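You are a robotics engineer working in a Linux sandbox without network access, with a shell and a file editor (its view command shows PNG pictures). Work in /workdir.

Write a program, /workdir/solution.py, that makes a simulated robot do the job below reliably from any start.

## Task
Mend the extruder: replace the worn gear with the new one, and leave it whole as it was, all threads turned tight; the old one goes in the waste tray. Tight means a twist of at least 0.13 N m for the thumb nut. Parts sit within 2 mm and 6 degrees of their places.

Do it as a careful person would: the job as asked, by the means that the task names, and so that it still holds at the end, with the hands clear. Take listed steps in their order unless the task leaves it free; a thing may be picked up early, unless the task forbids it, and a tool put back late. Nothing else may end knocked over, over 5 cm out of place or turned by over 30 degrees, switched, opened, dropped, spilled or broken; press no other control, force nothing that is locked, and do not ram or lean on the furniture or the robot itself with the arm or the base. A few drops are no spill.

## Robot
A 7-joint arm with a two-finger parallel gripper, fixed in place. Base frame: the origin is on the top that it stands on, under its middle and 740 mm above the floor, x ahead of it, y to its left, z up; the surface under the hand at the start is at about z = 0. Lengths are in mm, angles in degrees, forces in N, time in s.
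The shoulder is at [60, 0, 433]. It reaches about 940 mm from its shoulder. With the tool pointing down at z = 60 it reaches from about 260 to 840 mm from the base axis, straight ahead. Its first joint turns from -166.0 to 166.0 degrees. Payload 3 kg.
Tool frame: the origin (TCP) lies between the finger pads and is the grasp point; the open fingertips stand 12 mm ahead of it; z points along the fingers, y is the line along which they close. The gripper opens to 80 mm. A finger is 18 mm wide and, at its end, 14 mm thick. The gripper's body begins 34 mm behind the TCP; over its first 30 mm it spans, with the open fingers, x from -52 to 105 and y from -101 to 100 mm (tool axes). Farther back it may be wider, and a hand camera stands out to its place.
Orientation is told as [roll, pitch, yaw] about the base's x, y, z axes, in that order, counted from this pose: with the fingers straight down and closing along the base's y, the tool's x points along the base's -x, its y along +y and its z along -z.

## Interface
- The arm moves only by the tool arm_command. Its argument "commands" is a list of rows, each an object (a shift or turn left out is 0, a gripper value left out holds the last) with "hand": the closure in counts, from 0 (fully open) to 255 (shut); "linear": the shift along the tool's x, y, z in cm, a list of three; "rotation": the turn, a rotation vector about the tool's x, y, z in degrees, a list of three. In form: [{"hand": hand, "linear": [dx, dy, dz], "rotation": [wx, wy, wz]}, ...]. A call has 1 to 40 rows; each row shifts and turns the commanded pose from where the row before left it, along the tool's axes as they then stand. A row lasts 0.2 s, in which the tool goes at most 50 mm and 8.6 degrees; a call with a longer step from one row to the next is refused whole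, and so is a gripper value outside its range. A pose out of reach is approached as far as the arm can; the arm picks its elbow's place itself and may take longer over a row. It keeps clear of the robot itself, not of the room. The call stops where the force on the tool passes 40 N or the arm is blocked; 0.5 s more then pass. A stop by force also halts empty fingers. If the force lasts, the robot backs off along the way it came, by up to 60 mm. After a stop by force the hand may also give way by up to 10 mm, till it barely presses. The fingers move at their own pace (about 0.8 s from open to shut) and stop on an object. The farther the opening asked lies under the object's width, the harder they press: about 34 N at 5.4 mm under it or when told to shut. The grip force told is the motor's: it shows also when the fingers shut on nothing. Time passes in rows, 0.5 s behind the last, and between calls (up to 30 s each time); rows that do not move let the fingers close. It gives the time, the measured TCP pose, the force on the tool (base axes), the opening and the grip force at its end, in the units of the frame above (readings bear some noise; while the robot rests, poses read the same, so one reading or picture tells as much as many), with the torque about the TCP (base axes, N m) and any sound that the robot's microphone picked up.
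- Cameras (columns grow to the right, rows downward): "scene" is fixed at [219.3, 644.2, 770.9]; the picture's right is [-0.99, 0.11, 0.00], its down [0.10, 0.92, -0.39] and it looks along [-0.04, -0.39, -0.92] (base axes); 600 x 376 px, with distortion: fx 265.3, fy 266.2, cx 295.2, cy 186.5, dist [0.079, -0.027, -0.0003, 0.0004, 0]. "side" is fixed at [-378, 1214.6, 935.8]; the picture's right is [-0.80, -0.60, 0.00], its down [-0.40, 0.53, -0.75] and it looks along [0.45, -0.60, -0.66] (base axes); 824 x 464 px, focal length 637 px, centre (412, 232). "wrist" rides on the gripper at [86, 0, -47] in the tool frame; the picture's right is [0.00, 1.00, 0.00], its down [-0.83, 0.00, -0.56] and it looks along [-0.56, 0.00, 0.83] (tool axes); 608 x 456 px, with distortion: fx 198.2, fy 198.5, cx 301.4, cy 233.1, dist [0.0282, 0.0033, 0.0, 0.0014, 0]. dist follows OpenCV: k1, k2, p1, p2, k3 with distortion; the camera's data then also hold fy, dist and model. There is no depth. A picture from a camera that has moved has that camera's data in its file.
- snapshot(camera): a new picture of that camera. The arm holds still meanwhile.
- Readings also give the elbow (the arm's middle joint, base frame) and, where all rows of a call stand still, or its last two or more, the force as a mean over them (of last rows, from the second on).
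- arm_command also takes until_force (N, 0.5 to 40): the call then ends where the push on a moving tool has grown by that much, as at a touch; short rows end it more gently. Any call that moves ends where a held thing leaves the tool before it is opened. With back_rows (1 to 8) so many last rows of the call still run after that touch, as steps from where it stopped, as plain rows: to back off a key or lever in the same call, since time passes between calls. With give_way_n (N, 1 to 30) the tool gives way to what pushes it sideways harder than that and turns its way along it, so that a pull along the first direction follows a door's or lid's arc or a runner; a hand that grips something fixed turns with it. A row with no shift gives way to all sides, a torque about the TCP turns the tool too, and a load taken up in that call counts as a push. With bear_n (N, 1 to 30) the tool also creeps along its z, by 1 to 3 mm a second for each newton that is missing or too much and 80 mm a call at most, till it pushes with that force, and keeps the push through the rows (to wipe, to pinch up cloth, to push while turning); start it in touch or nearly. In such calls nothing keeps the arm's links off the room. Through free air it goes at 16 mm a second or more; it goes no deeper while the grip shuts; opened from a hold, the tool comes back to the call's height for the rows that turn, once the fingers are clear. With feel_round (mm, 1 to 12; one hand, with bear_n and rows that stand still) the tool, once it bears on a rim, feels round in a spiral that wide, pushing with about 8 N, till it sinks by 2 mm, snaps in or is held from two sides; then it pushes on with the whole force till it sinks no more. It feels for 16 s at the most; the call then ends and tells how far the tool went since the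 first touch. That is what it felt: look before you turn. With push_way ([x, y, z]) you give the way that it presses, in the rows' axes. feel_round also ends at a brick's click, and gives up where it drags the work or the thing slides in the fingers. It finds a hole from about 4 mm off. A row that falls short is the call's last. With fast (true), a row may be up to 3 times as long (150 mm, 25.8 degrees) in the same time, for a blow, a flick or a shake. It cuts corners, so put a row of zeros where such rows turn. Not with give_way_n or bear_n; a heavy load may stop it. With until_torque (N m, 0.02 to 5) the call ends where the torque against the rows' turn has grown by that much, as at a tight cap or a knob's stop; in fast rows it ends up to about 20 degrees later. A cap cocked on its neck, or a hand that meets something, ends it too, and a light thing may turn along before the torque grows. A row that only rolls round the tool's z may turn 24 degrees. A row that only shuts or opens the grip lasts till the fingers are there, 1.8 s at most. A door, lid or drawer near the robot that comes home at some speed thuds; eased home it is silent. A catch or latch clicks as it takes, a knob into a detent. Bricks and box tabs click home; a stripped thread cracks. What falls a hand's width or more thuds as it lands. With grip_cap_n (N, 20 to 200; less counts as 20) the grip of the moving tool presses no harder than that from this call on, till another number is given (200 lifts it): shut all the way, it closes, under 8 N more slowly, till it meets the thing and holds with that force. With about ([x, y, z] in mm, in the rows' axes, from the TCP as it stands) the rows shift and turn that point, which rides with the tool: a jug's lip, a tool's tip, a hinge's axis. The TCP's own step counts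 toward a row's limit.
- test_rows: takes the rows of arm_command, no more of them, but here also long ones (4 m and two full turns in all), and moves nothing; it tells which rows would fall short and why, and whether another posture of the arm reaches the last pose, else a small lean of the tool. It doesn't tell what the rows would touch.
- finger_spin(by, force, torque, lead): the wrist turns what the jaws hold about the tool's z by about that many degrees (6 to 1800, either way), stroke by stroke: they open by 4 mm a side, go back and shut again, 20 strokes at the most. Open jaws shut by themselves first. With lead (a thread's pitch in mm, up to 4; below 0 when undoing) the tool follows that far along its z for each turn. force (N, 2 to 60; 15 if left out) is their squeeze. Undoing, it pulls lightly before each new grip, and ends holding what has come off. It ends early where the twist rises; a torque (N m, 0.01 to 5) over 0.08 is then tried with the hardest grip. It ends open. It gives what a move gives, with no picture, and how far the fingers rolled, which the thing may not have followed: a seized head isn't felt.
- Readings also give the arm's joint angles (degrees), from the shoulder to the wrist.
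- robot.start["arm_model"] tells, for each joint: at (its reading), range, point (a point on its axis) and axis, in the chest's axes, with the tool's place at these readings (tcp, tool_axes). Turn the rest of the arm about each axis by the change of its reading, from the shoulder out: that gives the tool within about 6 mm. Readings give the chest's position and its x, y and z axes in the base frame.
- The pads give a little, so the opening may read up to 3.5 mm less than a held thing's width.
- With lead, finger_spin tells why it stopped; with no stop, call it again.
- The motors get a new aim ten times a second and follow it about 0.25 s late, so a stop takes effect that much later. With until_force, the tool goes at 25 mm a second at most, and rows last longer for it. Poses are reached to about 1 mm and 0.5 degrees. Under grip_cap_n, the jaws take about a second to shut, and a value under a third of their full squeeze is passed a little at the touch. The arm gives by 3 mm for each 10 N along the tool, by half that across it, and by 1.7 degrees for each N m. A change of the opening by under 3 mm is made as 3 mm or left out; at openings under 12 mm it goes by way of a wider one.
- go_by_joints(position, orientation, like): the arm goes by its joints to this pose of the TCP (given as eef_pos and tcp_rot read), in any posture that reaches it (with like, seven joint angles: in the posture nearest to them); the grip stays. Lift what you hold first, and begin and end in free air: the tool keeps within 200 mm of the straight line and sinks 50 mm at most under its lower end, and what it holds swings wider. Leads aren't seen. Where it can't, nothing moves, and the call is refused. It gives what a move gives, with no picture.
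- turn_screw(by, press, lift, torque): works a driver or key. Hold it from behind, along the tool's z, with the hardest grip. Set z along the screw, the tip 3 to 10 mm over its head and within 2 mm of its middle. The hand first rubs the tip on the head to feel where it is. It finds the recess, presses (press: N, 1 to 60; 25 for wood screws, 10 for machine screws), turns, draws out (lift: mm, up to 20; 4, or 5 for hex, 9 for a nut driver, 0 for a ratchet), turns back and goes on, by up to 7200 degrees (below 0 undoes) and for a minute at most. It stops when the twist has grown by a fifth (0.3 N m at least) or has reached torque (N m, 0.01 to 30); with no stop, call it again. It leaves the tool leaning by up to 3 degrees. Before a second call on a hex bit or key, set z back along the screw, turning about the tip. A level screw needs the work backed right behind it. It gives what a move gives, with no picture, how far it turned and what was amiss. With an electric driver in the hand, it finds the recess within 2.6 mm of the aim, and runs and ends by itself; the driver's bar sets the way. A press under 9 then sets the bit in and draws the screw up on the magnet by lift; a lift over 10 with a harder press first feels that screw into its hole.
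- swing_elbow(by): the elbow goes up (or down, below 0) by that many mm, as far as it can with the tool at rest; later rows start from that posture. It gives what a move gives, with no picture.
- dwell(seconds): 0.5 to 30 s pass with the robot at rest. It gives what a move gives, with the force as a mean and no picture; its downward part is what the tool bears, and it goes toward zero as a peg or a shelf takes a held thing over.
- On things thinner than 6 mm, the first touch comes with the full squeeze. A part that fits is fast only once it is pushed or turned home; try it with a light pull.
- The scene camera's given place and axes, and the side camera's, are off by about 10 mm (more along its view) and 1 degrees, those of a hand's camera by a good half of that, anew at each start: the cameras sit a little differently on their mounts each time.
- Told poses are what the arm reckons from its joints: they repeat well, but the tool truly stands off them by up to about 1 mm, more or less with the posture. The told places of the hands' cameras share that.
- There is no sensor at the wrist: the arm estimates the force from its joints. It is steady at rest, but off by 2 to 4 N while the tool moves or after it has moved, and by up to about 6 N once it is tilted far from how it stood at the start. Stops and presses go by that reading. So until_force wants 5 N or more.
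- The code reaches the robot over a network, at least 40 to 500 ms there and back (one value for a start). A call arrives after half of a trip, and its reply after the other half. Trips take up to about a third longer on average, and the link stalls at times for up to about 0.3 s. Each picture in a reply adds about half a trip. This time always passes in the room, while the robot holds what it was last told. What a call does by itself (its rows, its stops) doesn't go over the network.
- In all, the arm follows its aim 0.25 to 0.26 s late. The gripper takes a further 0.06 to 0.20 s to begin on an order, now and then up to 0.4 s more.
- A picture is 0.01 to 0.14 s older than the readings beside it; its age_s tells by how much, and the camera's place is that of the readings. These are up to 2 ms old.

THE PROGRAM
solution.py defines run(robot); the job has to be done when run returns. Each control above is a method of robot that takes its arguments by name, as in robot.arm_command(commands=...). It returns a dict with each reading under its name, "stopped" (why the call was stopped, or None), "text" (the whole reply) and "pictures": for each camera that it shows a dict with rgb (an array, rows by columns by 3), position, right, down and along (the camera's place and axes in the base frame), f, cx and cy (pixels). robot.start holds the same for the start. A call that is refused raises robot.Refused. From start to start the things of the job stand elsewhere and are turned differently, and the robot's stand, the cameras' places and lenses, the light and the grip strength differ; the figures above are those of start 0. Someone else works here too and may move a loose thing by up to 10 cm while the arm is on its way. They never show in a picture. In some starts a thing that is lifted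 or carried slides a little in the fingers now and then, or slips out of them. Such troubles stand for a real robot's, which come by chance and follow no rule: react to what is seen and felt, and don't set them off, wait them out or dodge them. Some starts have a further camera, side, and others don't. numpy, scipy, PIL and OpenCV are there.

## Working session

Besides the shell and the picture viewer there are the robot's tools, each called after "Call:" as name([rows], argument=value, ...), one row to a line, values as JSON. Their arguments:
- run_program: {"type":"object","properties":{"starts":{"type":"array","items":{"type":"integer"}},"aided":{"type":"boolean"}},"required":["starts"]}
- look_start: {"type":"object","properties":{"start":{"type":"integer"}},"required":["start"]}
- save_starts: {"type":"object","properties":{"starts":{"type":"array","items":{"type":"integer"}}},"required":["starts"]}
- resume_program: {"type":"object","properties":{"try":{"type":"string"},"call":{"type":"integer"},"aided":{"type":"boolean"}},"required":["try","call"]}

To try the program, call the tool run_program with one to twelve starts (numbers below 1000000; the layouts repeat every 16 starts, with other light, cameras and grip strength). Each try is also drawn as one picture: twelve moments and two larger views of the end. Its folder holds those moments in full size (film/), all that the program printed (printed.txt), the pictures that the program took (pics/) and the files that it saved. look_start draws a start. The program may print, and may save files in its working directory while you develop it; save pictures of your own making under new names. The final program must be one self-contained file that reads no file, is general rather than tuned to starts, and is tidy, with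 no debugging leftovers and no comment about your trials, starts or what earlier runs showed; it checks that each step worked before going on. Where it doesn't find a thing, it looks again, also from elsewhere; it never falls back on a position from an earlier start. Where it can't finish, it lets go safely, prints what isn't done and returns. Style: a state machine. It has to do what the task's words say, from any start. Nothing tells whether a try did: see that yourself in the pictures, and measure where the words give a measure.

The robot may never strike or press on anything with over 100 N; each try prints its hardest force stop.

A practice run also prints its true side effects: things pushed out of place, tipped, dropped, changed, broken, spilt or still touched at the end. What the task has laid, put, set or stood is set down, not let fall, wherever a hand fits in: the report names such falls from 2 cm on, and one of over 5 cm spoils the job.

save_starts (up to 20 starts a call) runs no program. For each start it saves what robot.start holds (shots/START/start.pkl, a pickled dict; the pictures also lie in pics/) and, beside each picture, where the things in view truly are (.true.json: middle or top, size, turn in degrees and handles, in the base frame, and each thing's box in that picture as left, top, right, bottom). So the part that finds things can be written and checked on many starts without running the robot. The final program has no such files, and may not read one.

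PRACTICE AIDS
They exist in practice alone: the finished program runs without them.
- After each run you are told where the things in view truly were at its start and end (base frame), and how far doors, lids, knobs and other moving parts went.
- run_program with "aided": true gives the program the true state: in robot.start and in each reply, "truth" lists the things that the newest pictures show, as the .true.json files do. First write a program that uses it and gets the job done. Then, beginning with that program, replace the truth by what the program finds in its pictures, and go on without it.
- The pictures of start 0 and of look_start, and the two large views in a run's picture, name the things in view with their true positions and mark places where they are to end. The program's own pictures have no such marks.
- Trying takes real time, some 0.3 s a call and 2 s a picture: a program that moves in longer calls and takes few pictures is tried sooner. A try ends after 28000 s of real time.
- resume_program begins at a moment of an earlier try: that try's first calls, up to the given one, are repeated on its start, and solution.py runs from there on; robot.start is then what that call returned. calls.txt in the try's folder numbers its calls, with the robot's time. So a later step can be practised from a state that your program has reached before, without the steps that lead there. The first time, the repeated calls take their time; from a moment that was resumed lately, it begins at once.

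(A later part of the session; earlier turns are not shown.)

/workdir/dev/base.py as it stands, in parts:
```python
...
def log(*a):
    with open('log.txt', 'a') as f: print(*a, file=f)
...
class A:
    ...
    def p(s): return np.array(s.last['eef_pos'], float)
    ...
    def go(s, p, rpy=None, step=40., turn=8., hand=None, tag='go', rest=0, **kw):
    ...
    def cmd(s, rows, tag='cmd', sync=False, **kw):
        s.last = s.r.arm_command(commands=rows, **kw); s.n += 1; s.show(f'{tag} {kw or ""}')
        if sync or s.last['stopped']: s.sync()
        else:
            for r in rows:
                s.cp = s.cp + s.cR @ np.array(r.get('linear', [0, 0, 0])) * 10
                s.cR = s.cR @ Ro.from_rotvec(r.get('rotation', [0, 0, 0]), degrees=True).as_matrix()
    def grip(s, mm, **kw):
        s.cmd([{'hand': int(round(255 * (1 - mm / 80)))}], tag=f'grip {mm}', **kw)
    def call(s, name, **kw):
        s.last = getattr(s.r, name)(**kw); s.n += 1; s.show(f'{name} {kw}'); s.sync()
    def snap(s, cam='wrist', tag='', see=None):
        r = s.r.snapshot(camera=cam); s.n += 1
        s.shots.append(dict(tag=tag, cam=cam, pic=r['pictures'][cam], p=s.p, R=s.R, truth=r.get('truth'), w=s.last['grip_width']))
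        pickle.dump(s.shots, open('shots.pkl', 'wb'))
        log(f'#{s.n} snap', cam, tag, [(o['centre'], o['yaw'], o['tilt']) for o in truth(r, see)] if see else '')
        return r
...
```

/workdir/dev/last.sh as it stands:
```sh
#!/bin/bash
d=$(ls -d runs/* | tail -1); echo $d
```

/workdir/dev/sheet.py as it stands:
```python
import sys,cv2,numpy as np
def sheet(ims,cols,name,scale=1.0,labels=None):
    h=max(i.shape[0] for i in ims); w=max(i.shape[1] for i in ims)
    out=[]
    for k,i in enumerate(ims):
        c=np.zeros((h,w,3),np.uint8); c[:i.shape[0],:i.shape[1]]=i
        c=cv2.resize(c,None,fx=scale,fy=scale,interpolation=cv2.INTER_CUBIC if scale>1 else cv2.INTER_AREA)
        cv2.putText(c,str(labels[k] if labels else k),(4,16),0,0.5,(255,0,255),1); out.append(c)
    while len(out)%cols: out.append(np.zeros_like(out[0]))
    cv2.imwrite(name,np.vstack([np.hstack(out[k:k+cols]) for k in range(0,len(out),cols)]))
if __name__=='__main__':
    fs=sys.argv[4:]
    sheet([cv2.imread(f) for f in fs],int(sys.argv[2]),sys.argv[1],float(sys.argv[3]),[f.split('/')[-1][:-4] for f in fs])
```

```bash
cd /workdir; d=$(dev/last.sh); cat $d/log.txt | sed -e "s/{'stopped in row.*//" -e 's/the force on the tool changed.*/TOUCH/' | grep -v -e '150\] None' ; cat $d/printed.txt; ls $d/pics/*.png | xargs -n1 basename | tr '\n' ' '
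```

```text
#1 cmd  | t 231.9 p [232.3, 590.6, 151.6] r [1.4, -0.4, -58.3] F [-1.9, -1.9, -0.8] T [0.16, -0.29, -0.13] w 21.1 29.6  {'mean force': [-1.9, -1.89, -0.8]}
#2 go [234 591 150] [0, 0, 200]  | t 235.3 p [233.6, 591.3, 150.5] r [0.0, 0.0, -159.6] F [-1.1, -1.1, 0.8] T [0.0, -0.27, 0.0] w 21.1 29.1  
#3 go [234 591 150] [0, 0, 90]  | t 239.0 p [234.2, 591.3, 151.1] r [0.0, -0.2, 90.5] F [-1.0, -0.3, 2.0] T [0.03, -0.07, 0.12] w 21.1 29.4  
#4 snap wrist  [([234.0, 591.0, 143.0], -93.0, 1), ([234.0, 459.0, 102.0], -90.0, 0)]
#6 go [100 670  24] None  | t 242.8 p [99.3, 670.2, 25.5] r [0.0, -0.3, 90.1] F [-1.4, -0.4, 1.6] T [0.01, -0.02, 0.04] w 21.1 30.0  
#7 go [100 670   8] None {'until_force': 6} | t 245.2 p [99.3, 670.0, 14.8] r [0.0, -0.2, 90.1] F [-1.0, 0.0, 2.3] T [-0.13, -0.06, 0.04] w 21.1 30.1 stopped in row 8: TOUCH
#8 grip 40  | t 246.7 p [99.4, 670.0, 14.7] r [0.0, -0.2, 90.1] F [-0.8, -0.1, 1.7] T [-0.1, -0.07, 0.05] w 40.1 0.0  {'mean force': [-0.86, -0.08, 1.85]}
#9 go [100 670  60] None  | t 247.9 p [100.2, 669.4, 59.6] r [0.0, -0.2, 90.1] F [-0.9, 0.6, 1.2] T [-0.01, -0.13, -0.03] w 40.1 0.0  
#10 snap wrist  [([100.0, 670.0, 7.0], -94.0, 0), ([234.0, 459.0, 102.0], -90.0, 0)]
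#13 go [234 459 130] None  | t 253.5 p [234.8, 458.8, 130.2] r [0.0, -0.2, 90.1] F [-0.2, 0.0, 0.8] T [0.07, -0.04, 0.0] w 34.1 0.0  
#14 go [234 459 109] None  | t 255.3 p [234.3, 459.6, 109.6] r [0.0, -0.2, 90.1] F [-0.2, -0.4, 1.8] T [-0.07, -0.16, 0.04] w 34.1 0.0  
#15 finger_spin {'by': -1800, 'lead': -1.0, 'force': 30} | t 319.7 p [233.6, 459.2, 113.0] r [0.0, -0.2, -59.3] F [-0.8, -0.5, 1.5] T [0.05, -0.1, 0.0] w 34.2 0.0  {'mean force': [-0.87, -0.54, 1.5], 'fingers rolled': -930.0, 'strokes': 6}
#16 snap wrist  [([100.0, 670.0, 7.0], -94.0, 0), ([234.0, 459.0, 105.0], 120.0, 0)]
#17 go [234. 459. 113.] [0, 0, -59.3]  | t 321.1 p [233.6, 459.2, 113.0] r [0.0, -0.2, -59.3] F [-0.9, -0.6, 1.5] T [0.05, -0.12, 0.0] w 34.2 0.1  
#18 finger_spin {'by': -1800, 'lead': -1.0, 'force': 30} | t 394.1 p [233.3, 459.7, 115.1] r [0.4, 0.1, -59.0] F [-0.2, 0.5, -0.2] T [-0.03, -0.18, -0.06] w 34.2 0.0  {'mean force': [-0.22, 0.43, -0.14], 'fingers rolled': -900.0, 'strokes': 6}
#19 snap wrist  [([100.0, 670.0, 7.0], -94.0, 0), ([234.0, 459.0, 108.0], -59.0, 0)]
#20 go [233.3 459.7 145.1] None  | t 396.5 p [233.2, 459.3, 145.1] r [0.4, 0.1, -59.0] F [0.3, 0.6, 0.7] T [-0.19, 0.0, 0.0] w 34.2 0.1  
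#21 snap wrist  [([100.0, 670.0, 7.0], -94.0, 0), ([234.0, 459.0, 108.0], -59.0, 0)]
#22 go [234 459 150] [0, 0, 195.5]  | t 400.6 p [234.4, 458.6, 149.9] r [-0.1, 0.1, -164.8] F [-0.3, 0.8, 1.1] T [-0.05, -0.06, 0.06] w 34.2 0.1  
#23 go [234 459 150] [0, 0, 90]  | t 404.2 p [234.6, 458.8, 149.2] r [-0.2, 0.1, 89.9] F [-1.4, -1.3, 1.1] T [0.1, -0.24, 0.11] w 34.2 0.0  
#24 snap wrist  [([100.0, 670.0, 7.0], -94.0, 0), ([234.0, 459.0, 108.0], -59.0, 0)]
#26 go [100 530  24] None  | t 408.2 p [100.5, 528.7, 26.9] r [-0.4, 0.4, 89.8] F [-0.8, -0.5, 0.9] T [0.11, -0.1, -0.12] w 34.2 0.0 stopped in row 4: the force on the tool passed its limit at 40 N (the readings are from after the stop); the commanded pose is now the measured one {'stops so far': '1, the hardest at 40 N', 'stopped in row 4': 'the force on the tool passed its limit at 40 N (the readings are from after the stop); the commanded pose is now the measured one'}
#27 go [100 530   8] None {'until_force': 6} | t 409.6 p [100.7, 529.0, 26.0] r [-0.5, 0.3, 89.7] F [-1.1, -1.2, 1.4] T [0.24, -0.28, -0.23] w 34.2 0.1 stopped in row 3: TOUCH
#28 grip 50  | t 410.8 p [101.1, 528.7, 26.7] r [-0.2, 0.6, 89.9] F [-0.8, -2.3, 2.5] T [0.29, -0.43, -0.41] w 50.2 0.0  {'mean force': [-1.13, -2.06, 2.36], 'stops so far': '1, the hardest at 40 N'}
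#29 go [100 530  60] None  | t 411.9 p [99.9, 529.7, 59.7] r [-0.1, 0.6, 90.0] F [-0.3, 0.7, 0.2] T [-0.05, -0.03, -0.13] w 50.2 0.1  {'stops so far': '1, the hardest at 40 N'}
#30 snap wrist  [([100.0, 670.0, 7.0], -94.0, 0), ([234.0, 459.0, 108.0], -59.0, 0)]
#32 go [274 525 140] [0, 0, 0]  | t 416.9 p [274.7, 526.8, 139.1] r [-0.5, 0.4, 0.3] F [-0.8, -1.9, 1.9] T [0.19, -0.24, 0.06] w 50.2 0.1  {'stops so far': '1, the hardest at 40 N'}
#33 snap wrist  [([234.0, 525.0, 91.0], -90.0, 0)]
#34 go [234 525 130] [0, 0, 90]  | t 420.5 p [234.8, 526.3, 129.9] r [0.6, 0.3, 90.4] F [-0.3, 0.0, 1.6] T [-0.03, -0.12, 0.16] w 50.2 0.1  {'stops so far': '1, the hardest at 40 N'}
#35 snap wrist  
#36 go [234 525 100] None  | t 423.0 p [234.5, 525.8, 99.4] r [0.7, 0.3, 90.3] F [-0.4, 0.1, 1.7] T [-0.04, -0.03, 0.03] w 50.2 0.1  {'stops so far': '1, the hardest at 40 N'}
#37 snap wrist  
#38 grip 0  | t 424.9 p [234.0, 525.7, 99.6] r [0.7, 0.3, 90.3] F [-2.9, -0.5, 1.3] T [0.09, -0.06, 0.0] w 35.0 34.0  {'mean force': [-1.85, -0.15, 1.43], 'stops so far': '1, the hardest at 40 N'}
#39 snap wrist  [([234.0, 525.0, 91.0], -90.0, 0)]
#40 go [234 525 104] None  | t 426.9 p [234.1, 525.6, 103.2] r [0.7, 0.2, 90.3] F [-4.5, 0.9, -1.9] T [-0.04, -0.02, -0.09] w 35.0 34.1  {'stops so far': '1, the hardest at 40 N'}
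#41 go [234 525 108] None  | t 428.6 p [234.3, 525.5, 105.2] r [0.7, -0.2, 90.2] F [-2.5, 1.1, -6.6] T [0.3, -0.17, -0.12] w 35.0 34.0  {'stops so far': '1, the hardest at 40 N'}
#42 go [234 525 112] None  | t 430.2 p [234.5, 525.5, 109.4] r [0.7, -0.3, 90.3] F [-1.4, -1.0, -7.1] T [0.43, -0.21, -0.03] w 35.0 33.9  {'stops so far': '1, the hardest at 40 N'}
#43 go [234 525 116] None  | t 431.8 p [234.3, 525.1, 112.4] r [0.4, -0.2, 90.1] F [-1.8, -3.7, -8.0] T [0.5, -0.2, -0.05] w 35.0 33.7  {'stops so far': '1, the hardest at 40 N'}
#44 go [234 525 122] None  | t 433.8 p [234.1, 524.1, 117.8] r [0.5, 0.1, 90.2] F [-3.3, -5.6, -10.0] T [0.31, -0.15, -0.06] w 35.0 33.7  {'stops so far': '1, the hardest at 40 N'}
#45 go [234 525 130] None  | t 436.2 p [234.2, 524.8, 123.7] r [0.4, 0.2, 90.3] F [-0.9, -3.5, -16.4] T [0.28, -0.22, 0.01] w 35.0 34.4  {'stops so far': '1, the hardest at 40 N'}
#46 snap wrist  [([234.0, 525.0, 114.0], -90.0, 15)]
#49 go [ 30 560  20] None  | t 442.0 p [30.2, 565.9, 103.4] r [0.4, -1.2, 90.3] F [-0.4, -8.6, -1.1] T [0.1, -0.05, 0.19] w 35.2 33.8 stopped in row 4: the force on the tool passed its limit at 54 N (the readings are from after the stop); the commanded pose is now the measured one {'stops so far': '2, the hardest at 54 N', 'stopped in row 4': 'the force on the tool passed its limit at 54 N (the readings are from after the stop); the commanded pose is now the measured one'}
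#51 go [ 30 560   5] None {'until_force': 6} | t 445.0 p [29.4, 564.9, 108.5] r [0.5, -1.3, 90.4] F [1.6, -3.2, -3.5] T [-0.02, 0.11, 0.04] w 35.2 33.9 stopped in row 4: TOUCH
#52 snap wrist  [([30.0, 562.0, 103.0], -89.0, 7)]
#53 grip 50  | t 448.1 p [30.2, 564.9, 108.8] r [0.6, -0.7, 90.0] F [-0.1, 0.1, 0.6] T [-0.07, -0.11, 0.11] w 50.2 0.1  {'mean force': [0.68, -1.04, -0.03], 'stops so far': '2, the hardest at 54 N'}
#55 snap wrist  [([30.0, 562.0, 91.0], -90.0, 0)]
#56 go [284 530 125] [0, 0, 0]  | t 453.0 p [285.4, 530.0, 120.0] r [-0.7, 0.0, -0.3] F [-1.3, -1.2, -0.1] T [0.08, -0.28, -0.05] w 50.2 0.0  {'stops so far': '2, the hardest at 54 N'}
#57 snap wrist  [([30.0, 580.0, 75.0], -82.0, 0)]
#58 go [224 530 125] [0, 0, 0]  | t 454.7 p [225.7, 530.2, 119.6] r [-0.7, -0.2, -0.2] F [0.5, -0.2, 0.5] T [0.0, -0.13, -0.01] w 50.2 0.2  {'stops so far': '2, the hardest at 54 N'}
#59 snap wrist  [([30.0, 580.0, 75.0], -82.0, 0)]
#60 go [234 543 125] [0, 0, 90]  | t 458.5 p [235.5, 543.2, 119.9] r [0.0, 0.8, 90.1] F [-0.6, 0.6, 0.3] T [-0.05, -0.24, 0.07] w 50.2 0.0  {'stops so far': '2, the hardest at 54 N'}
#61 snap wrist  [([30.0, 580.0, 75.0], -82.0, 0)]
#62 go [234 583 125] [0, 0, 90]  | t 459.9 p [235.1, 583.9, 119.1] r [0.1, 1.0, 89.8] F [-0.2, -1.1, 0.2] T [0.17, -0.08, -0.01] w 50.2 0.0  {'stops so far': '2, the hardest at 54 N'}
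#63 snap wrist  [([30.0, 580.0, 75.0], -82.0, 0)]
049_wrist.png 056_wrist.png 064_wrist.png 068_wrist.png 070_wrist.png 073_wrist.png 079_wrist.png 083_wrist.png 085_wrist.png 087_wrist.png 089_wrist.png 096_wrist.png 103_wrist.png 106_wrist.png 108_wrist.png 110_wrist.png 112_wrist.png 114_wrist.png 
```

```bash
cd /workdir; grep -n finger_spin runs/005_start0/calls.txt | tail -3; cat > dev/e5.py <<'EOF'
def run(robot):
    a = A(robot)
    a.go([234,459,a.p[2]],[0,0,a.last['tcp_rot'][2]])
    for i in range(3):
        a.call('finger_spin', by=-1800, lead=-1.0, force=30); a.snap(see='thumb nut')
        if a.last['finger_force']>5: break
    else: return
    a.go(a.p + [0,0,30], step=5); a.snap(see='thumb nut')
    y = a.last['tcp_rot'][2]; y = y+360 if y < -20 else y
    a.go([234,459,150],[0,0,(y+90)/2]); a.go([234,459,150],[0,0,90]); a.snap(see='thumb nut')
    a.go([100, 450, 150]); a.go([100, 450, 28])
    a.go([100, 450, 8], step=2, until_force=6)
    a.grip(50); a.go([100, 450, 60]); a.snap(see='thumb nut')
    a.go([100, 450, 150]); a.go([274, 525, 140],[0,0,0]); a.snap(see='gear cover')
    a.go([234, 525, 130],[0,0,90]); a.snap()
    a.go([234, 525, 100], step=5); a.snap()
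    a.grip(0); a.snap(see='gear cover')
    for z in (104,108,112,116,122,130):
        a.go([234,525,z], step=1)
        if a.last['wrist_force'][2] < -7: return
    a.snap(see='gear cover')
    a.go([234,525,150]); a.go([10,560,150]); a.go([10,560,25]); a.go([10,560,5], step=2, until_force=6)
    a.snap(see='gear cover'); a.grip(50); a.go([10,560,150]); a.snap(see='gear cover')
    a.go([284,530,125],[0,0,0]); a.snap(see='worn gear')
    a.go([224,530,125],[0,0,0]); a.snap(see='worn gear')
    a.go([234,543,125],[0,0,90]); a.snap(see='worn gear')
    a.go([234,583,125],[0,0,90]); a.snap(see='worn gear')
EOF
cat dev/base.py dev/e5.py > solution.py
cat > dev/lg.sh <<'EOF'
#!/bin/bash
d=${1:-$(ls -d /workdir/runs/* | tail -1)}
sed -e "s/{'stopped in row.*//" -e 's/the force on the tool changed.*/TOUCH/' -e "s/'mean force': /m/" $d/log.txt | grep -v -e '150\] None'
EOF
chmod +x dev/lg.sh
```

```text
31:31 228.2 s finger_spin
48:48 319.7 s finger_spin
51:51 394.1 s finger_spin
```

Call:
resume_program(try="005_start0", call=51, aided=true)

```text
start 0: the program ran to its end; ended at 492 s after 46 calls; force stops 0; side effects: none; picture: runs/006_start0/film.png
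truly, at the start (base frame, mm): new gear middle [220.0, 251.0, 11.0], turned 8.0 degrees; gear cover middle [234.0, 525.0, 91.0], turned -90.0 degrees; thumb nut middle [234.0, 591.0, 102.0], turned -90.0 degrees; thumb nut middle [234.0, 459.0, 102.0], turned -90.0 degrees; feed knob middle [234.0, 509.0, 105.0], turned -90.0 degrees; worn gear middle [234.0, 543.0, 75.0], turned -82.0 degrees; scrap top [264.0, 775.0, 4.0], turned -90.0 degrees; geared extruder middle [229.0, 525.0, 53.0], turned -90.0 degrees
truly, at the end (base frame, mm): new gear middle [220.0, 251.0, 11.0], turned 8.0 degrees; gear cover middle [11.0, 562.0, 5.0], turned -90.0 degrees; thumb nut middle [100.0, 670.0, 7.0], turned -94.0 degrees; thumb nut middle [100.0, 449.0, 7.0], turned 90.0 degrees; feed knob middle [100.0, 600.0, 9.0], turned -90.0 degrees; worn gear middle [234.0, 543.0, 75.0], turned -82.0 degrees; scrap top [264.0, 775.0, 4.0], turned -90.0 degrees; geared extruder middle [229.0, 525.0, 53.0], turned -90.0 degrees; waste tray middle [264.0, 775.0, 13.0], turned -90.0 degrees; leaflet middle [463.0, 469.0, 133.0], turned -88.0 degrees
```

```bash
cd /workdir; d=$(dev/last.sh); dev/lg.sh; cat $d/printed.txt; ls $d/pics/*.png | xargs -n1 basename | tr '\n' ' '
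```

```text
#1 go [234.  459.  115.2] [0, 0, -59.0]  | t 395.1 p [233.4, 459.5, 115.2] r [0.4, 0.1, -59.0] F [-0.3, 0.4, -0.1] T [-0.02, -0.19, -0.05] w 34.2 0.0  
#2 finger_spin {'by': -1800, 'lead': -1.0, 'force': 30} | t 425.6 p [233.5, 459.0, 120.4] r [-0.2, -0.6, -59.3] F [-1.6, -0.2, 0.1] T [-0.07, -0.25, -0.16] w 21.2 28.3 it has come off its thread and is still held {'fingers rolled': -360.0, 'strokes': 3}
#3 snap wrist  [([100.0, 670.0, 7.0], -94.0, 0), ([234.0, 459.0, 113.0], -60.0, 0)]
#4 go [233.5 459.  150.4] None  | t 428.1 p [233.9, 458.6, 150.3] r [-0.3, -0.6, -59.3] F [-1.8, -1.5, -0.3] T [0.23, -0.2, -0.16] w 21.2 28.7  
#5 snap wrist  [([100.0, 670.0, 7.0], -94.0, 0), ([234.0, 459.0, 144.0], -60.0, 0)]
#6 go [234 459 150] [0, 0, 195.35]  | t 432.2 p [233.8, 458.7, 150.4] r [0.3, 0.1, -164.2] F [-0.3, 0.0, 0.3] T [-0.02, -0.14, -0.01] w 21.2 28.2  
#7 go [234 459 150] [0, 0, 90]  | t 435.8 p [233.8, 458.8, 150.3] r [0.0, -0.1, 90.6] F [-0.8, -0.6, -0.4] T [0.03, -0.08, -0.01] w 21.2 28.6  
#8 snap wrist  [([100.0, 670.0, 7.0], -94.0, 0), ([234.0, 458.0, 143.0], 90.0, 0)]
#10 go [100 450  28] None  | t 439.5 p [100.1, 449.1, 29.0] r [0.0, -0.2, 90.6] F [0.1, -0.7, 2.1] T [0.08, -0.12, 0.13] w 21.2 28.6  
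#11 go [100 450   8] None {'until_force': 6} | t 442.4 p [99.2, 448.9, 13.9] r [0.0, -0.1, 90.6] F [0.2, -0.3, 1.8] T [-0.01, -0.04, 0.06] w 21.2 28.6 stopped in row 10: TOUCH
#12 grip 50  | t 443.8 p [99.2, 448.9, 13.8] r [0.0, -0.1, 90.6] F [0.3, -0.2, 1.7] T [-0.03, -0.05, 0.1] w 50.2 0.0  {m[0.28, -0.22, 1.75]}
#13 go [100 450  60] None  | t 445.0 p [100.2, 449.7, 60.2] r [0.0, -0.2, 90.6] F [0.4, 0.9, 1.4] T [-0.09, 0.07, 0.01] w 50.2 0.0  
#14 snap wrist  [([100.0, 670.0, 7.0], -94.0, 0), ([100.0, 449.0, 7.0], 90.0, 0)]
#16 go [274 525 140] [0, 0, 0]  | t 450.1 p [274.8, 524.6, 140.1] r [-0.3, 0.4, -0.4] F [-2.1, -0.9, 1.1] T [0.16, -0.31, -0.02] w 50.2 0.0  
#17 snap wrist  [([234.0, 525.0, 91.0], -90.0, 0)]
#18 go [234 525 130] [0, 0, 90]  | t 453.8 p [235.6, 524.7, 131.0] r [0.1, 0.4, 89.8] F [-0.8, -0.8, 1.5] T [0.1, -0.24, -0.01] w 50.2 0.0  
#19 snap wrist  
#20 go [234 525 100] None  | t 456.3 p [235.0, 524.5, 100.4] r [0.2, 0.4, 89.6] F [-1.7, -0.9, 2.1] T [-0.1, -0.29, 0.02] w 50.2 0.0  
#21 snap wrist  
#22 grip 0  | t 458.2 p [234.0, 524.3, 100.6] r [0.3, 0.2, 89.8] F [-3.9, -0.6, 1.4] T [0.05, -0.1, -0.06] w 35.2 33.9  {m[-3.14, -0.83, 1.99]}
#23 snap wrist  [([234.0, 525.0, 91.0], -90.0, 0)]
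#24 go [234 525 104] None  | t 460.2 p [234.0, 524.5, 103.4] r [0.3, 0.2, 89.8] F [-3.8, 0.2, -1.2] T [0.08, -0.1, -0.11] w 35.2 34.6  
#25 go [234 525 108] None  | t 461.8 p [234.1, 524.4, 107.8] r [0.3, 0.1, 89.6] F [-4.6, 0.7, -1.9] T [0.01, -0.11, -0.07] w 35.2 34.6  
#26 go [234 525 112] None  | t 463.5 p [234.3, 524.4, 111.4] r [0.3, 0.2, 89.6] F [-5.0, 0.4, -2.4] T [0.07, -0.09, -0.07] w 35.2 34.3  
#27 go [234 525 116] None  | t 465.2 p [234.3, 524.4, 115.7] r [0.3, 0.2, 89.6] F [-5.1, 0.7, -2.3] T [0.07, -0.04, -0.04] w 35.2 34.2  
#28 go [234 525 122] None  | t 467.2 p [235.2, 524.1, 122.3] r [0.2, 0.2, 89.8] F [-0.9, -0.3, -0.5] T [-0.08, -0.02, 0.0] w 35.2 33.8  
#29 go [234 525 130] None  | t 469.6 p [235.1, 524.8, 130.2] r [0.2, 0.2, 89.7] F [-0.1, -0.4, -0.8] T [-0.12, -0.05, -0.05] w 35.2 33.6  
#30 snap wrist  [([235.0, 525.0, 121.0], -90.0, 0)]
#33 go [ 10 560  25] None  | t 474.6 p [10.9, 561.0, 26.2] r [0.2, 0.1, 89.8] F [-0.1, -0.9, 1.7] T [0.11, -0.06, -0.04] w 35.0 34.3  
#34 go [ 10 560   5] None {'until_force': 6} | t 477.2 p [11.1, 561.2, 13.8] r [0.2, 0.2, 89.8] F [0.0, -0.1, 1.7] T [-0.04, -0.28, -0.02] w 35.0 34.1 stopped in row 9: TOUCH
#35 snap wrist  [([11.0, 562.0, 5.0], -90.0, 0)]
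#36 grip 50  | t 478.8 p [11.2, 560.2, 14.0] r [0.2, 0.2, 89.8] F [0.1, 0.2, 1.8] T [-0.02, -0.18, 0.0] w 50.2 0.0  {m[0.06, 0.09, 1.81]}
#38 snap wrist  [([11.0, 562.0, 5.0], -90.0, 0)]
#39 go [284 530 125] [0, 0, 0]  | t 484.2 p [284.0, 529.0, 125.2] r [-0.1, 0.0, 0.0] F [-0.3, -0.1, 0.5] T [0.15, 0.04, 0.09] w 50.2 0.0  
#40 snap wrist  [([234.0, 543.0, 75.0], -82.0, 0)]
#41 go [224 530 125] [0, 0, 0]  | t 485.8 p [224.3, 528.2, 125.6] r [0.1, -0.3, 0.0] F [1.1, -0.1, 0.3] T [0.06, 0.15, 0.04] w 50.2 0.1  
#42 snap wrist  [([234.0, 543.0, 75.0], -82.0, 0)]
#43 go [234 543 125] [0, 0, 90]  | t 489.5 p [234.7, 542.1, 125.2] r [-0.2, 0.0, 90.1] F [-0.2, 0.3, 0.4] T [-0.07, -0.26, -0.03] w 50.2 0.0  
#44 snap wrist  [([234.0, 543.0, 75.0], -82.0, 0)]
#45 go [234 583 125] [0, 0, 90]  | t 491.0 p [234.0, 581.6, 125.2] r [-0.1, 0.2, 89.9] F [-1.2, 0.1, 0.3] T [0.03, -0.2, 0.06] w 50.2 0.2  
#46 snap wrist  [([234.0, 543.0, 75.0], -82.0, 0)]
073_wrist.png 075_wrist.png 078_wrist.png 084_wrist.png 088_wrist.png 090_wrist.png 092_wrist.png 094_wrist.png 101_wrist.png 107_wrist.png 110_wrist.png 112_wrist.png 114_wrist.png 116_wrist.png 118_wrist.png 
```

```bash
cd /workdir; p=runs/006_start0/pics; python3 dev/sheet.py v/a.png 3 0.9 $p/078_wrist.png $p/088_wrist.png $p/094_wrist.png $p/101_wrist.png $p/110_wrist.png $p/112_wrist.png $p/114_wrist.png $p/116_wrist.png $p/118_wrist.png
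```

```text
(no output)
```

View /workdir/v/a.png

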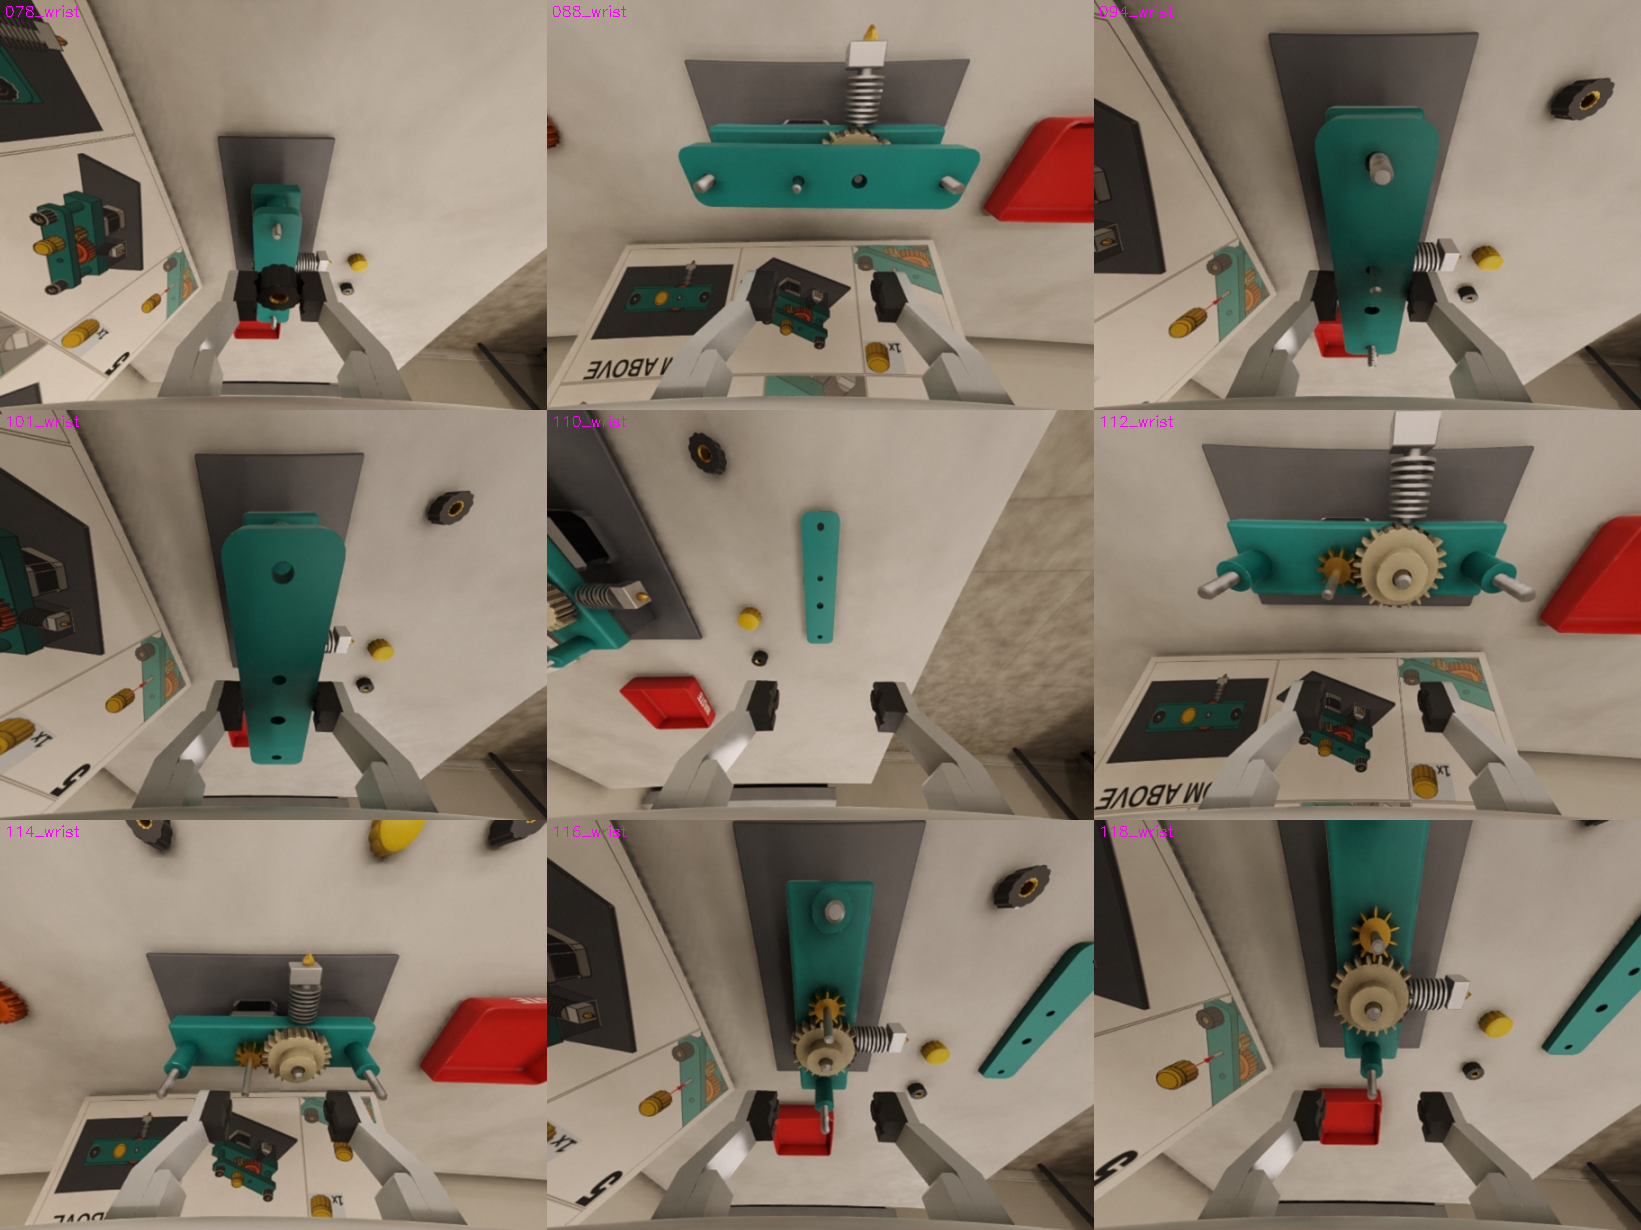

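```bash
cd /workdir; cat > dev/geo.py <<'EOF'
import numpy as np, cv2, pickle
from scipy.spatial.transform import Rotation as Ro
np.set_printoptions(precision=2, suppress=True, linewidth=200)
def proj(pic, P):
    P=np.asarray(P,float); d=P-pic['position']
    x=d@pic['right']; y=d@pic['down']; z=d@pic['along']
    x=x/z; y=y/z
    k1,k2,p1,p2,k3=pic.get('dist',np.zeros(5))
    r2=x*x+y*y; g=1+r2*(k1+r2*(k2+r2*k3))
    xd=x*g+2*p1*x*y+p2*(r2+2*x*x); yd=y*g+p1*(r2+2*y*y)+2*p2*x*y
    return np.stack([pic['f']*xd+pic['cx'],pic.get('fy',pic['f'])*yd+pic['cy']],-1)
def ortho(pic,c,z,half=(40,40),res=0.125):
    xs=np.arange(-half[0],half[0],res); ys=np.arange(half[1],-half[1],-res)
    X,Y=np.meshgrid(xs,ys)
    uv=proj(pic,np.stack([X+c[0],Y+c[1],np.full_like(X,z)],-1)).astype(np.float32)
    return cv2.remap(pic['rgb'],uv[...,0],uv[...,1],cv2.INTER_CUBIC)[...,::-1].copy()
EOF
python3 -c "
import sys; sys.path.insert(0,'dev')
from geo import *; from sheet import sheet
S=pickle.load(open('runs/006_start0/shots.pkl','rb'))
ims=[ortho(S[11]['pic'],(234,530),76,(35,50),0.125),ortho(S[14]['pic'],(234,530),76,(35,50),0.125)]
a=S[12]['pic']['rgb'][200:320,150:460,::-1]
ims.append(cv2.rotate(cv2.resize(a,None,fx=2.6,fy=2.6,interpolation=cv2.INTER_CUBIC),0)[:800])
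sheet(ims,3,'v/a.png')
"
```

```text
(no output)
```

View /workdir/v/a.png

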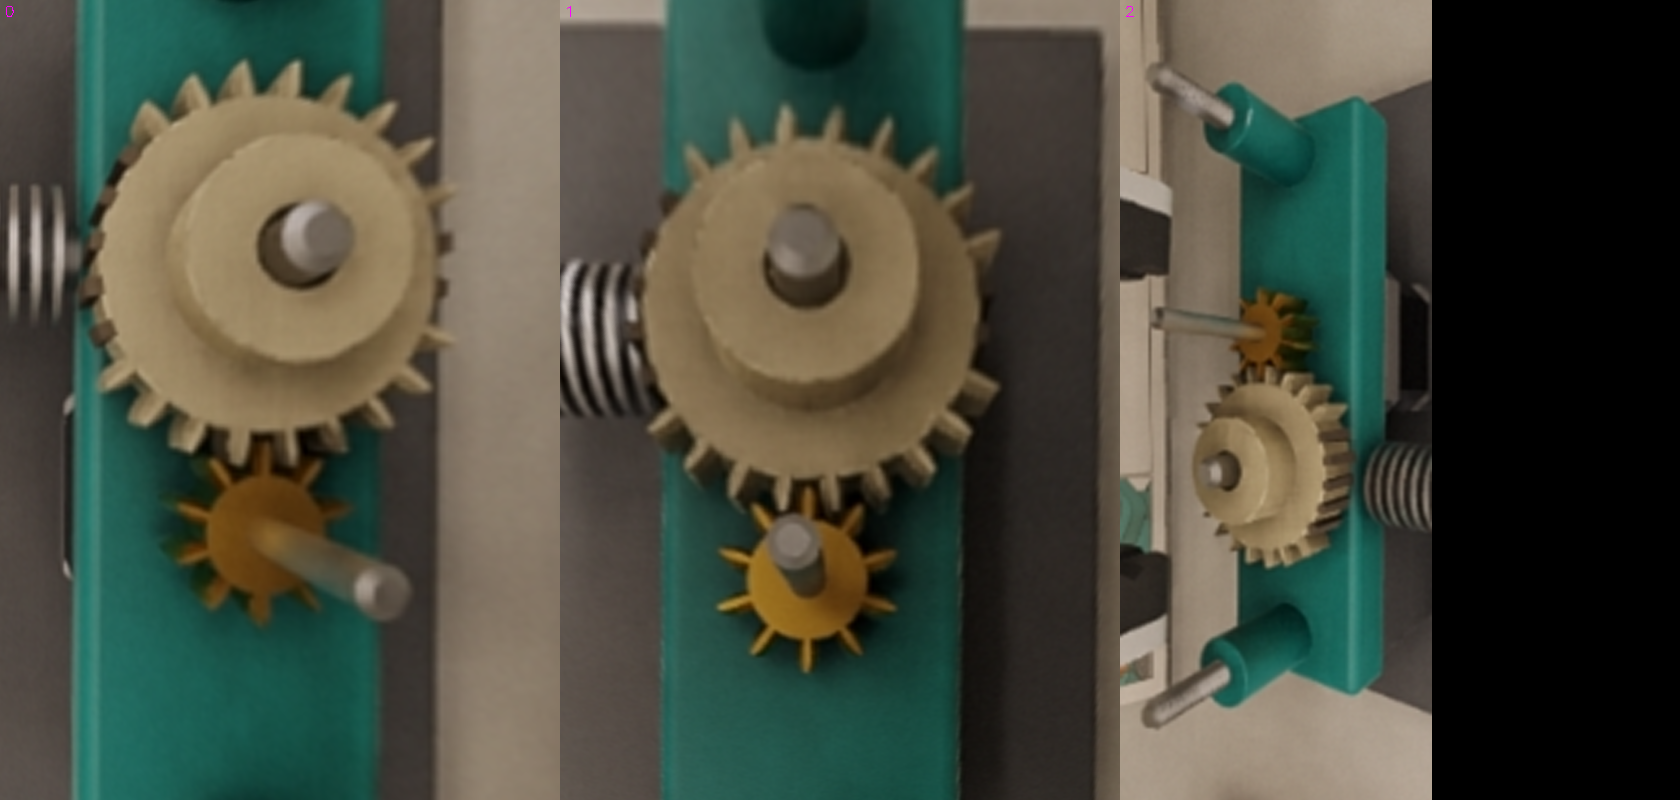

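```bash
cd /workdir; tail -1 runs/006_start0/calls.txt; cat > dev/e6.py <<'EOF'
def run(robot):
    a = A(robot)
    a.go([234,543,125],[0,0,90], hand=45)
    a.go([234,543,92], step=5); a.snap()
    a.go([234,543,80], step=1, until_force=6)
    a.go([234,543,a.p[2]+1.5]); z0=a.cp[2]
    a.grip(0); a.snap(see='worn gear')
    for z in (3,6,10,16,24,32): a.go([234,543,z0+z], step=1)
    a.snap(see='worn gear')
    a.go([234,543,150]); a.go([264,775,150]); a.go([264,775,45]); a.go([264,775,20], step=2, until_force=6)
    a.grip(45); a.go([264,775,150]); a.snap(see='worn gear')
    a.go([220,320,150]); a.go([220,290,90],[0,0,90]); a.snap(see='new gear')
    a.go([220,251,60]); a.snap()
    a.go([220,251,30]); a.go([220,251,18], step=1, until_force=6)
    a.go([220,251,a.p[2]+1.5]); z1=a.cp[2]; a.grip(0); a.snap(see='new gear')
    a.go([220,251,150]); a.go([234,543,150]); a.go([234,543,125]); a.snap(see='new gear')
    for z in (120,116,112,108,104,100,96,93,90,88,86):
        a.go([234,543,z], step=1, until_force=8)
        if a.last['stopped']: break
    a.snap(see='new gear')
EOF
cat dev/base.py dev/e6.py > solution.py
```

```text
97 491.3 s snapshot
```

Call:
resume_program(try="006_start0", call=96, aided=true)

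```text
start 0: the program ran to its end; ended at 562 s after 48 calls; force stops 0; side effects: ex gear is still touched; picture: runs/007_start0/film.png
truly, at the start (base frame, mm): new gear middle [220.0, 251.0, 11.0], turned 8.0 degrees; gear cover middle [234.0, 525.0, 91.0], turned -90.0 degrees; thumb nut middle [234.0, 591.0, 102.0], turned -90.0 degrees; thumb nut middle [234.0, 459.0, 102.0], turned -90.0 degrees; feed knob middle [234.0, 509.0, 105.0], turned -90.0 degrees; worn gear middle [234.0, 543.0, 75.0], turned -82.0 degrees; scrap top [264.0, 775.0, 4.0], turned -90.0 degrees; geared extruder middle [229.0, 525.0, 53.0], turned -90.0 degrees
truly, at the end (base frame, mm): new gear middle [234.0, 543.0, 75.0], turned 8.0 degrees; gear cover middle [11.0, 562.0, 5.0], turned -90.0 degrees; thumb nut middle [100.0, 670.0, 7.0], turned -94.0 degrees; thumb nut middle [100.0, 449.0, 7.0], turned 90.0 degrees; feed knob middle [100.0, 600.0, 9.0], turned -90.0 degrees; worn gear middle [263.0, 769.0, 15.0], turned -83.0 degrees; scrap top [264.0, 775.0, 4.0], turned -90.0 degrees; geared extruder middle [229.0, 525.0, 53.0], turned -90.0 degrees; leaflet middle [463.0, 469.0, 133.0], turned -88.0 degrees; waste tray middle [264.0, 775.0, 13.0], turned -90.0 degrees
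```

```bash
cd /workdir; d=$(dev/last.sh); dev/lg.sh; cat $d/printed.txt; ls $d/pics/*.png | xargs -n1 basename | tr '\n' ' '; tail -1 $d/calls.txt
```

```text
#1 go [234 543 125] [0, 0, 90]  | t 492.5 p [234.3, 543.1, 125.2] r [-0.2, 0.0, 89.9] F [-0.9, 2.1, 1.0] T [-0.04, -0.11, -0.01] w 45.1 0.1  
#2 go [234 543  92] None  | t 494.7 p [234.1, 543.3, 92.3] r [-0.2, 0.1, 89.9] F [-0.3, 0.9, 1.7] T [0.02, -0.17, 0.12] w 45.1 0.2  
#3 snap wrist  
#4 go [234 543  80] None {'until_force': 6} | t 497.7 p [234.4, 543.5, 87.3] r [-0.2, 0.1, 89.9] F [-0.7, 0.2, 1.5] T [0.0, -0.16, 0.04] w 45.2 0.1 stopped in row 8: TOUCH
#5 go [234.  543.   88.8] None  | t 498.7 p [233.9, 542.8, 88.3] r [-0.2, 0.0, 89.9] F [-0.3, 0.2, -0.2] T [-0.01, -0.1, -0.02] w 45.1 0.1  
#6 grip 0  | t 500.5 p [233.6, 542.9, 88.3] r [-0.2, -0.3, 89.9] F [-1.6, 0.2, 0.1] T [0.0, -0.17, -0.06] w 25.0 33.8  {m[-0.99, 0.39, 0.11]}
#7 snap wrist  [([234.0, 543.0, 75.0], -84.0, 0)]
#8 go [234.  543.   91.8] None  | t 502.4 p [233.8, 542.9, 91.6] r [-0.2, -0.3, 89.9] F [-0.9, 0.1, -0.6] T [0.04, -0.16, -0.05] w 25.0 34.5  
#9 go [234.  543.   94.8] None  | t 503.8 p [233.5, 542.6, 94.3] r [-0.2, -0.3, 89.9] F [-0.7, 0.2, -1.5] T [0.05, -0.23, -0.04] w 25.0 34.1  
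#10 go [234.  543.   98.8] None  | t 505.5 p [233.5, 542.6, 98.6] r [-0.2, -0.3, 89.9] F [-0.9, 0.3, -1.3] T [0.07, -0.25, -0.02] w 25.0 33.8  
#11 go [234.  543.  104.8] None  | t 507.6 p [233.5, 542.8, 104.2] r [-0.2, -0.3, 89.9] F [-1.0, 0.3, -1.3] T [0.1, -0.28, 0.05] w 25.0 33.8  
#12 go [234.  543.  112.8] None  | t 510.0 p [233.3, 543.0, 112.0] r [-0.2, -0.3, 89.9] F [-0.9, -0.3, -0.5] T [0.11, -0.21, 0.1] w 25.0 34.0  
#13 go [234.  543.  120.8] None  | t 512.5 p [233.8, 542.9, 120.6] r [-0.2, -0.3, 89.9] F [-0.4, -0.3, -1.3] T [0.07, -0.1, 0.03] w 25.0 33.6  
#14 snap wrist  [([234.0, 543.0, 107.0], -84.0, 0)]
#17 go [264 775  45] None  | t 517.6 p [263.1, 773.4, 115.7] r [-0.2, -0.3, 89.9] F [0.0, 0.0, 0.9] T [-0.02, 0.0, 0.06] w 25.0 34.5  {'out of reach, approached as far as the arm can': 'row 2 (row 2: the arm is stretched; short by 35.0 mm and 0.0 degrees)'}
#19 go [264 775  20] None {'until_force': 6} | t 523.0 p [262.3, 769.1, 87.5] r [-0.2, -0.5, 89.9] F [0.3, -0.7, 1.8] T [-0.02, -0.2, -0.03] w 25.0 34.0  {'out of reach, approached as far as the arm can': 'row 8 (row 8: the arm is stretched; short by 3.0 mm and 0.0 degrees)'}
#20 grip 45  | t 524.4 p [262.4, 769.0, 87.3] r [-0.2, -0.5, 89.9] F [0.4, -0.7, 2.0] T [-0.04, -0.16, -0.03] w 44.9 0.0  {m[0.33, -0.71, 1.95]}
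#22 snap wrist  [([263.0, 769.0, 15.0], -83.0, 0)]
#24 go [220 290  90] [0, 0, 90]  | t 530.8 p [220.4, 290.4, 88.6] r [-0.1, 0.2, 89.9] F [-0.1, -1.6, 1.4] T [0.11, -0.14, 0.03] w 44.9 0.1  
#25 snap wrist  [([220.0, 251.0, 11.0], 8.0, 0)]
#26 go [220 251  60] None  | t 532.5 p [220.3, 251.2, 58.7] r [-0.1, 0.1, 90.0] F [0.7, 0.7, 2.9] T [0.02, 0.13, -0.01] w 44.9 0.1  
#27 snap wrist  
#28 go [220 251  30] None  | t 534.0 p [220.6, 251.2, 28.3] r [-0.1, -0.1, 89.9] F [-0.6, -0.8, 2.0] T [0.09, -0.13, -0.04] w 44.9 0.0  
#29 go [220 251  18] None {'until_force': 6} | t 536.4 p [220.3, 251.4, 23.3] r [-0.1, -0.1, 89.9] F [-0.5, 0.5, 2.3] T [0.03, -0.15, -0.06] w 44.9 0.0 stopped in row 8: TOUCH
#30 go [220.  251.   24.8] None  | t 537.4 p [220.5, 251.5, 24.8] r [-0.1, -0.2, 89.9] F [-0.5, 0.6, 1.4] T [-0.07, -0.22, -0.06] w 44.9 0.1  
#31 grip 0  | t 538.6 p [220.4, 251.4, 24.7] r [-0.1, -0.1, 89.9] F [-0.6, 0.5, 1.3] T [-0.05, -0.21, -0.06] w 24.8 33.9  {m[-0.58, 0.52, 1.35]}
#32 snap wrist  [([220.0, 251.0, 11.0], 8.0, 0)]
#35 go [234 543 125] None  | t 544.0 p [234.0, 543.1, 124.6] r [-0.1, -0.2, 89.9] F [-0.3, -1.2, 0.9] T [0.05, -0.16, 0.02] w 24.8 34.5  
#36 snap wrist  [([234.0, 543.0, 110.0], 8.0, 0)]
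#37 go [234 543 120] None {'until_force': 8} | t 546.2 p [233.9, 543.2, 119.4] r [-0.1, -0.1, 89.9] F [-0.3, -1.9, 1.0] T [0.17, -0.15, 0.05] w 24.8 34.5  
#38 go [234 543 116] None {'until_force': 8} | t 547.8 p [233.7, 543.2, 115.5] r [-0.1, -0.1, 89.9] F [-0.4, -1.5, 0.4] T [0.03, -0.18, 0.1] w 24.8 34.2  
#39 go [234 543 112] None {'until_force': 8} | t 549.4 p [233.5, 543.4, 111.6] r [-0.1, -0.2, 89.9] F [-0.3, -1.7, 0.9] T [0.21, -0.06, 0.03] w 24.8 34.1  
#40 go [234 543 108] None {'until_force': 8} | t 551.0 p [233.7, 543.4, 107.4] r [-0.1, -0.2, 89.9] F [-0.5, -2.0, 1.2] T [0.16, -0.14, 0.1] w 24.8 33.8  
#41 go [234 543 104] None {'until_force': 8} | t 552.7 p [233.8, 543.4, 103.7] r [-0.1, -0.1, 89.9] F [0.1, -1.5, 0.9] T [0.14, -0.19, 0.08] w 24.8 33.9  
#42 go [234 543 100] None {'until_force': 8} | t 554.3 p [233.8, 543.6, 99.9] r [-0.1, -0.1, 89.9] F [0.0, -1.8, 0.5] T [0.17, -0.17, 0.1] w 24.8 33.9  
#43 go [234 543  96] None {'until_force': 8} | t 555.9 p [233.7, 543.8, 95.1] r [-0.1, -0.2, 89.9] F [-0.6, -1.5, 0.6] T [0.23, -0.18, 0.04] w 24.8 34.1  
#44 go [234 543  93] None {'until_force': 8} | t 557.3 p [233.7, 543.5, 92.6] r [-0.1, -0.2, 89.9] F [-0.4, -1.7, 0.3] T [0.32, -0.13, 0.09] w 24.8 34.0  
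#45 go [234 543  90] None {'until_force': 8} | t 558.7 p [233.5, 543.4, 89.9] r [-0.1, -0.2, 89.9] F [-0.6, -1.3, 0.1] T [0.25, -0.06, 0.14] w 24.8 34.3  
#46 go [234 543  88] None {'until_force': 8} | t 560.0 p [233.7, 543.7, 88.6] r [0.0, -0.2, 90.0] F [-3.1, -0.9, 3.0] T [0.23, -0.05, 0.15] w 24.8 34.2  
#47 go [234 543  86] None {'until_force': 8} | t 561.2 p [233.7, 543.7, 88.6] r [-0.1, -0.1, 89.9] F [-2.7, -3.9, 8.2] T [0.16, -0.05, 0.14] w 24.8 33.9  
#48 snap wrist  [([234.0, 543.0, 75.0], 8.0, 0)]
122_wrist.png 127_wrist.png 134_wrist.png 142_wrist.png 146_wrist.png 148_wrist.png 153_wrist.png 157_wrist.png 170_wrist.png 144 561.5 s snapshot
```

```bash
cd /workdir; cat > dev/e7.py <<'EOF'
def run(robot):
    a = A(robot)
    a.cmd([{'linear':[0,0,0]}]); a.cp[2] = 86; a.cp[:2] = [234,543]
    a.go([234,543,88]); a.grip(45); a.go([234,543,150]); a.snap(see='new gear')
    a.go([11,562,150]); a.go([11,562,30], hand=52); a.go([11,562,13.8], step=2); a.grip(0); a.snap(see='gear cover')
    a.go([11,562,150]); a.go([234,525,150]); a.go([234,525,124]); a.snap(see='gear cover')
    for z in (120,116,112,108,104,101,98,96):
        a.go([234,525,z], step=1, until_force=8)
        if a.last['stopped']: break
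    a.snap(see='gear cover')
    if a.p[2] > 102: return
    a.grip(52); a.go([234,525,150]); a.snap(see='gear cover')
    a.go([100,670,150]); a.go([100,670,30], hand=40); a.go([100,670,14], step=2); a.grip(0); a.snap(see='thumb nut')
    a.go([100,670,150]); a.go([234,591,150]); a.go([234,591,126]); a.snap(see='thumb nut')
    a.go([234,591,108], step=1, until_force=6); a.snap(see='thumb nut')
    for i in range(5):
        a.call('finger_spin', by=1800, lead=1.0, force=30, torque=0.2); a.snap(see='thumb nut')
        if a.last['stopped']: break
        a.go([234,591,a.p[2]],[0,0,a.last['tcp_rot'][2]])
EOF
cat dev/base.py dev/e7.py > solution.py
```

```text
(no output)
```

Call:
resume_program(try="007_start0", call=143, aided=true)

```text
start 0: the program ran to its end; ended at 772 s after 45 calls; force stops 0; side effects: none; picture: runs/008_start0/film.png
truly, at the start (base frame, mm): new gear middle [220.0, 251.0, 11.0], turned 8.0 degrees; gear cover middle [234.0, 525.0, 91.0], turned -90.0 degrees; thumb nut middle [234.0, 591.0, 102.0], turned -90.0 degrees; thumb nut middle [234.0, 459.0, 102.0], turned -90.0 degrees; feed knob middle [234.0, 509.0, 105.0], turned -90.0 degrees; worn gear middle [234.0, 543.0, 75.0], turned -82.0 degrees; scrap top [264.0, 775.0, 4.0], turned -90.0 degrees; geared extruder middle [229.0, 525.0, 53.0], turned -90.0 degrees
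truly, at the end (base frame, mm): new gear middle [233.0, 544.0, 75.0], turned 8.0 degrees; gear cover middle [233.0, 525.0, 91.0], turned -89.0 degrees; thumb nut middle [232.0, 591.0, 102.0], turned -118.0 degrees; thumb nut middle [100.0, 449.0, 7.0], turned 90.0 degrees; feed knob middle [100.0, 600.0, 9.0], turned -90.0 degrees; worn gear middle [262.0, 771.0, 15.0], turned -83.0 degrees; scrap top [264.0, 775.0, 4.0], turned -90.0 degrees; geared extruder middle [228.0, 525.0, 53.0], turned -89.0 degrees; waste tray middle [264.0, 775.0, 13.0], turned -90.0 degrees; leaflet middle [463.0, 469.0, 133.0], turned -88.0 degrees
```

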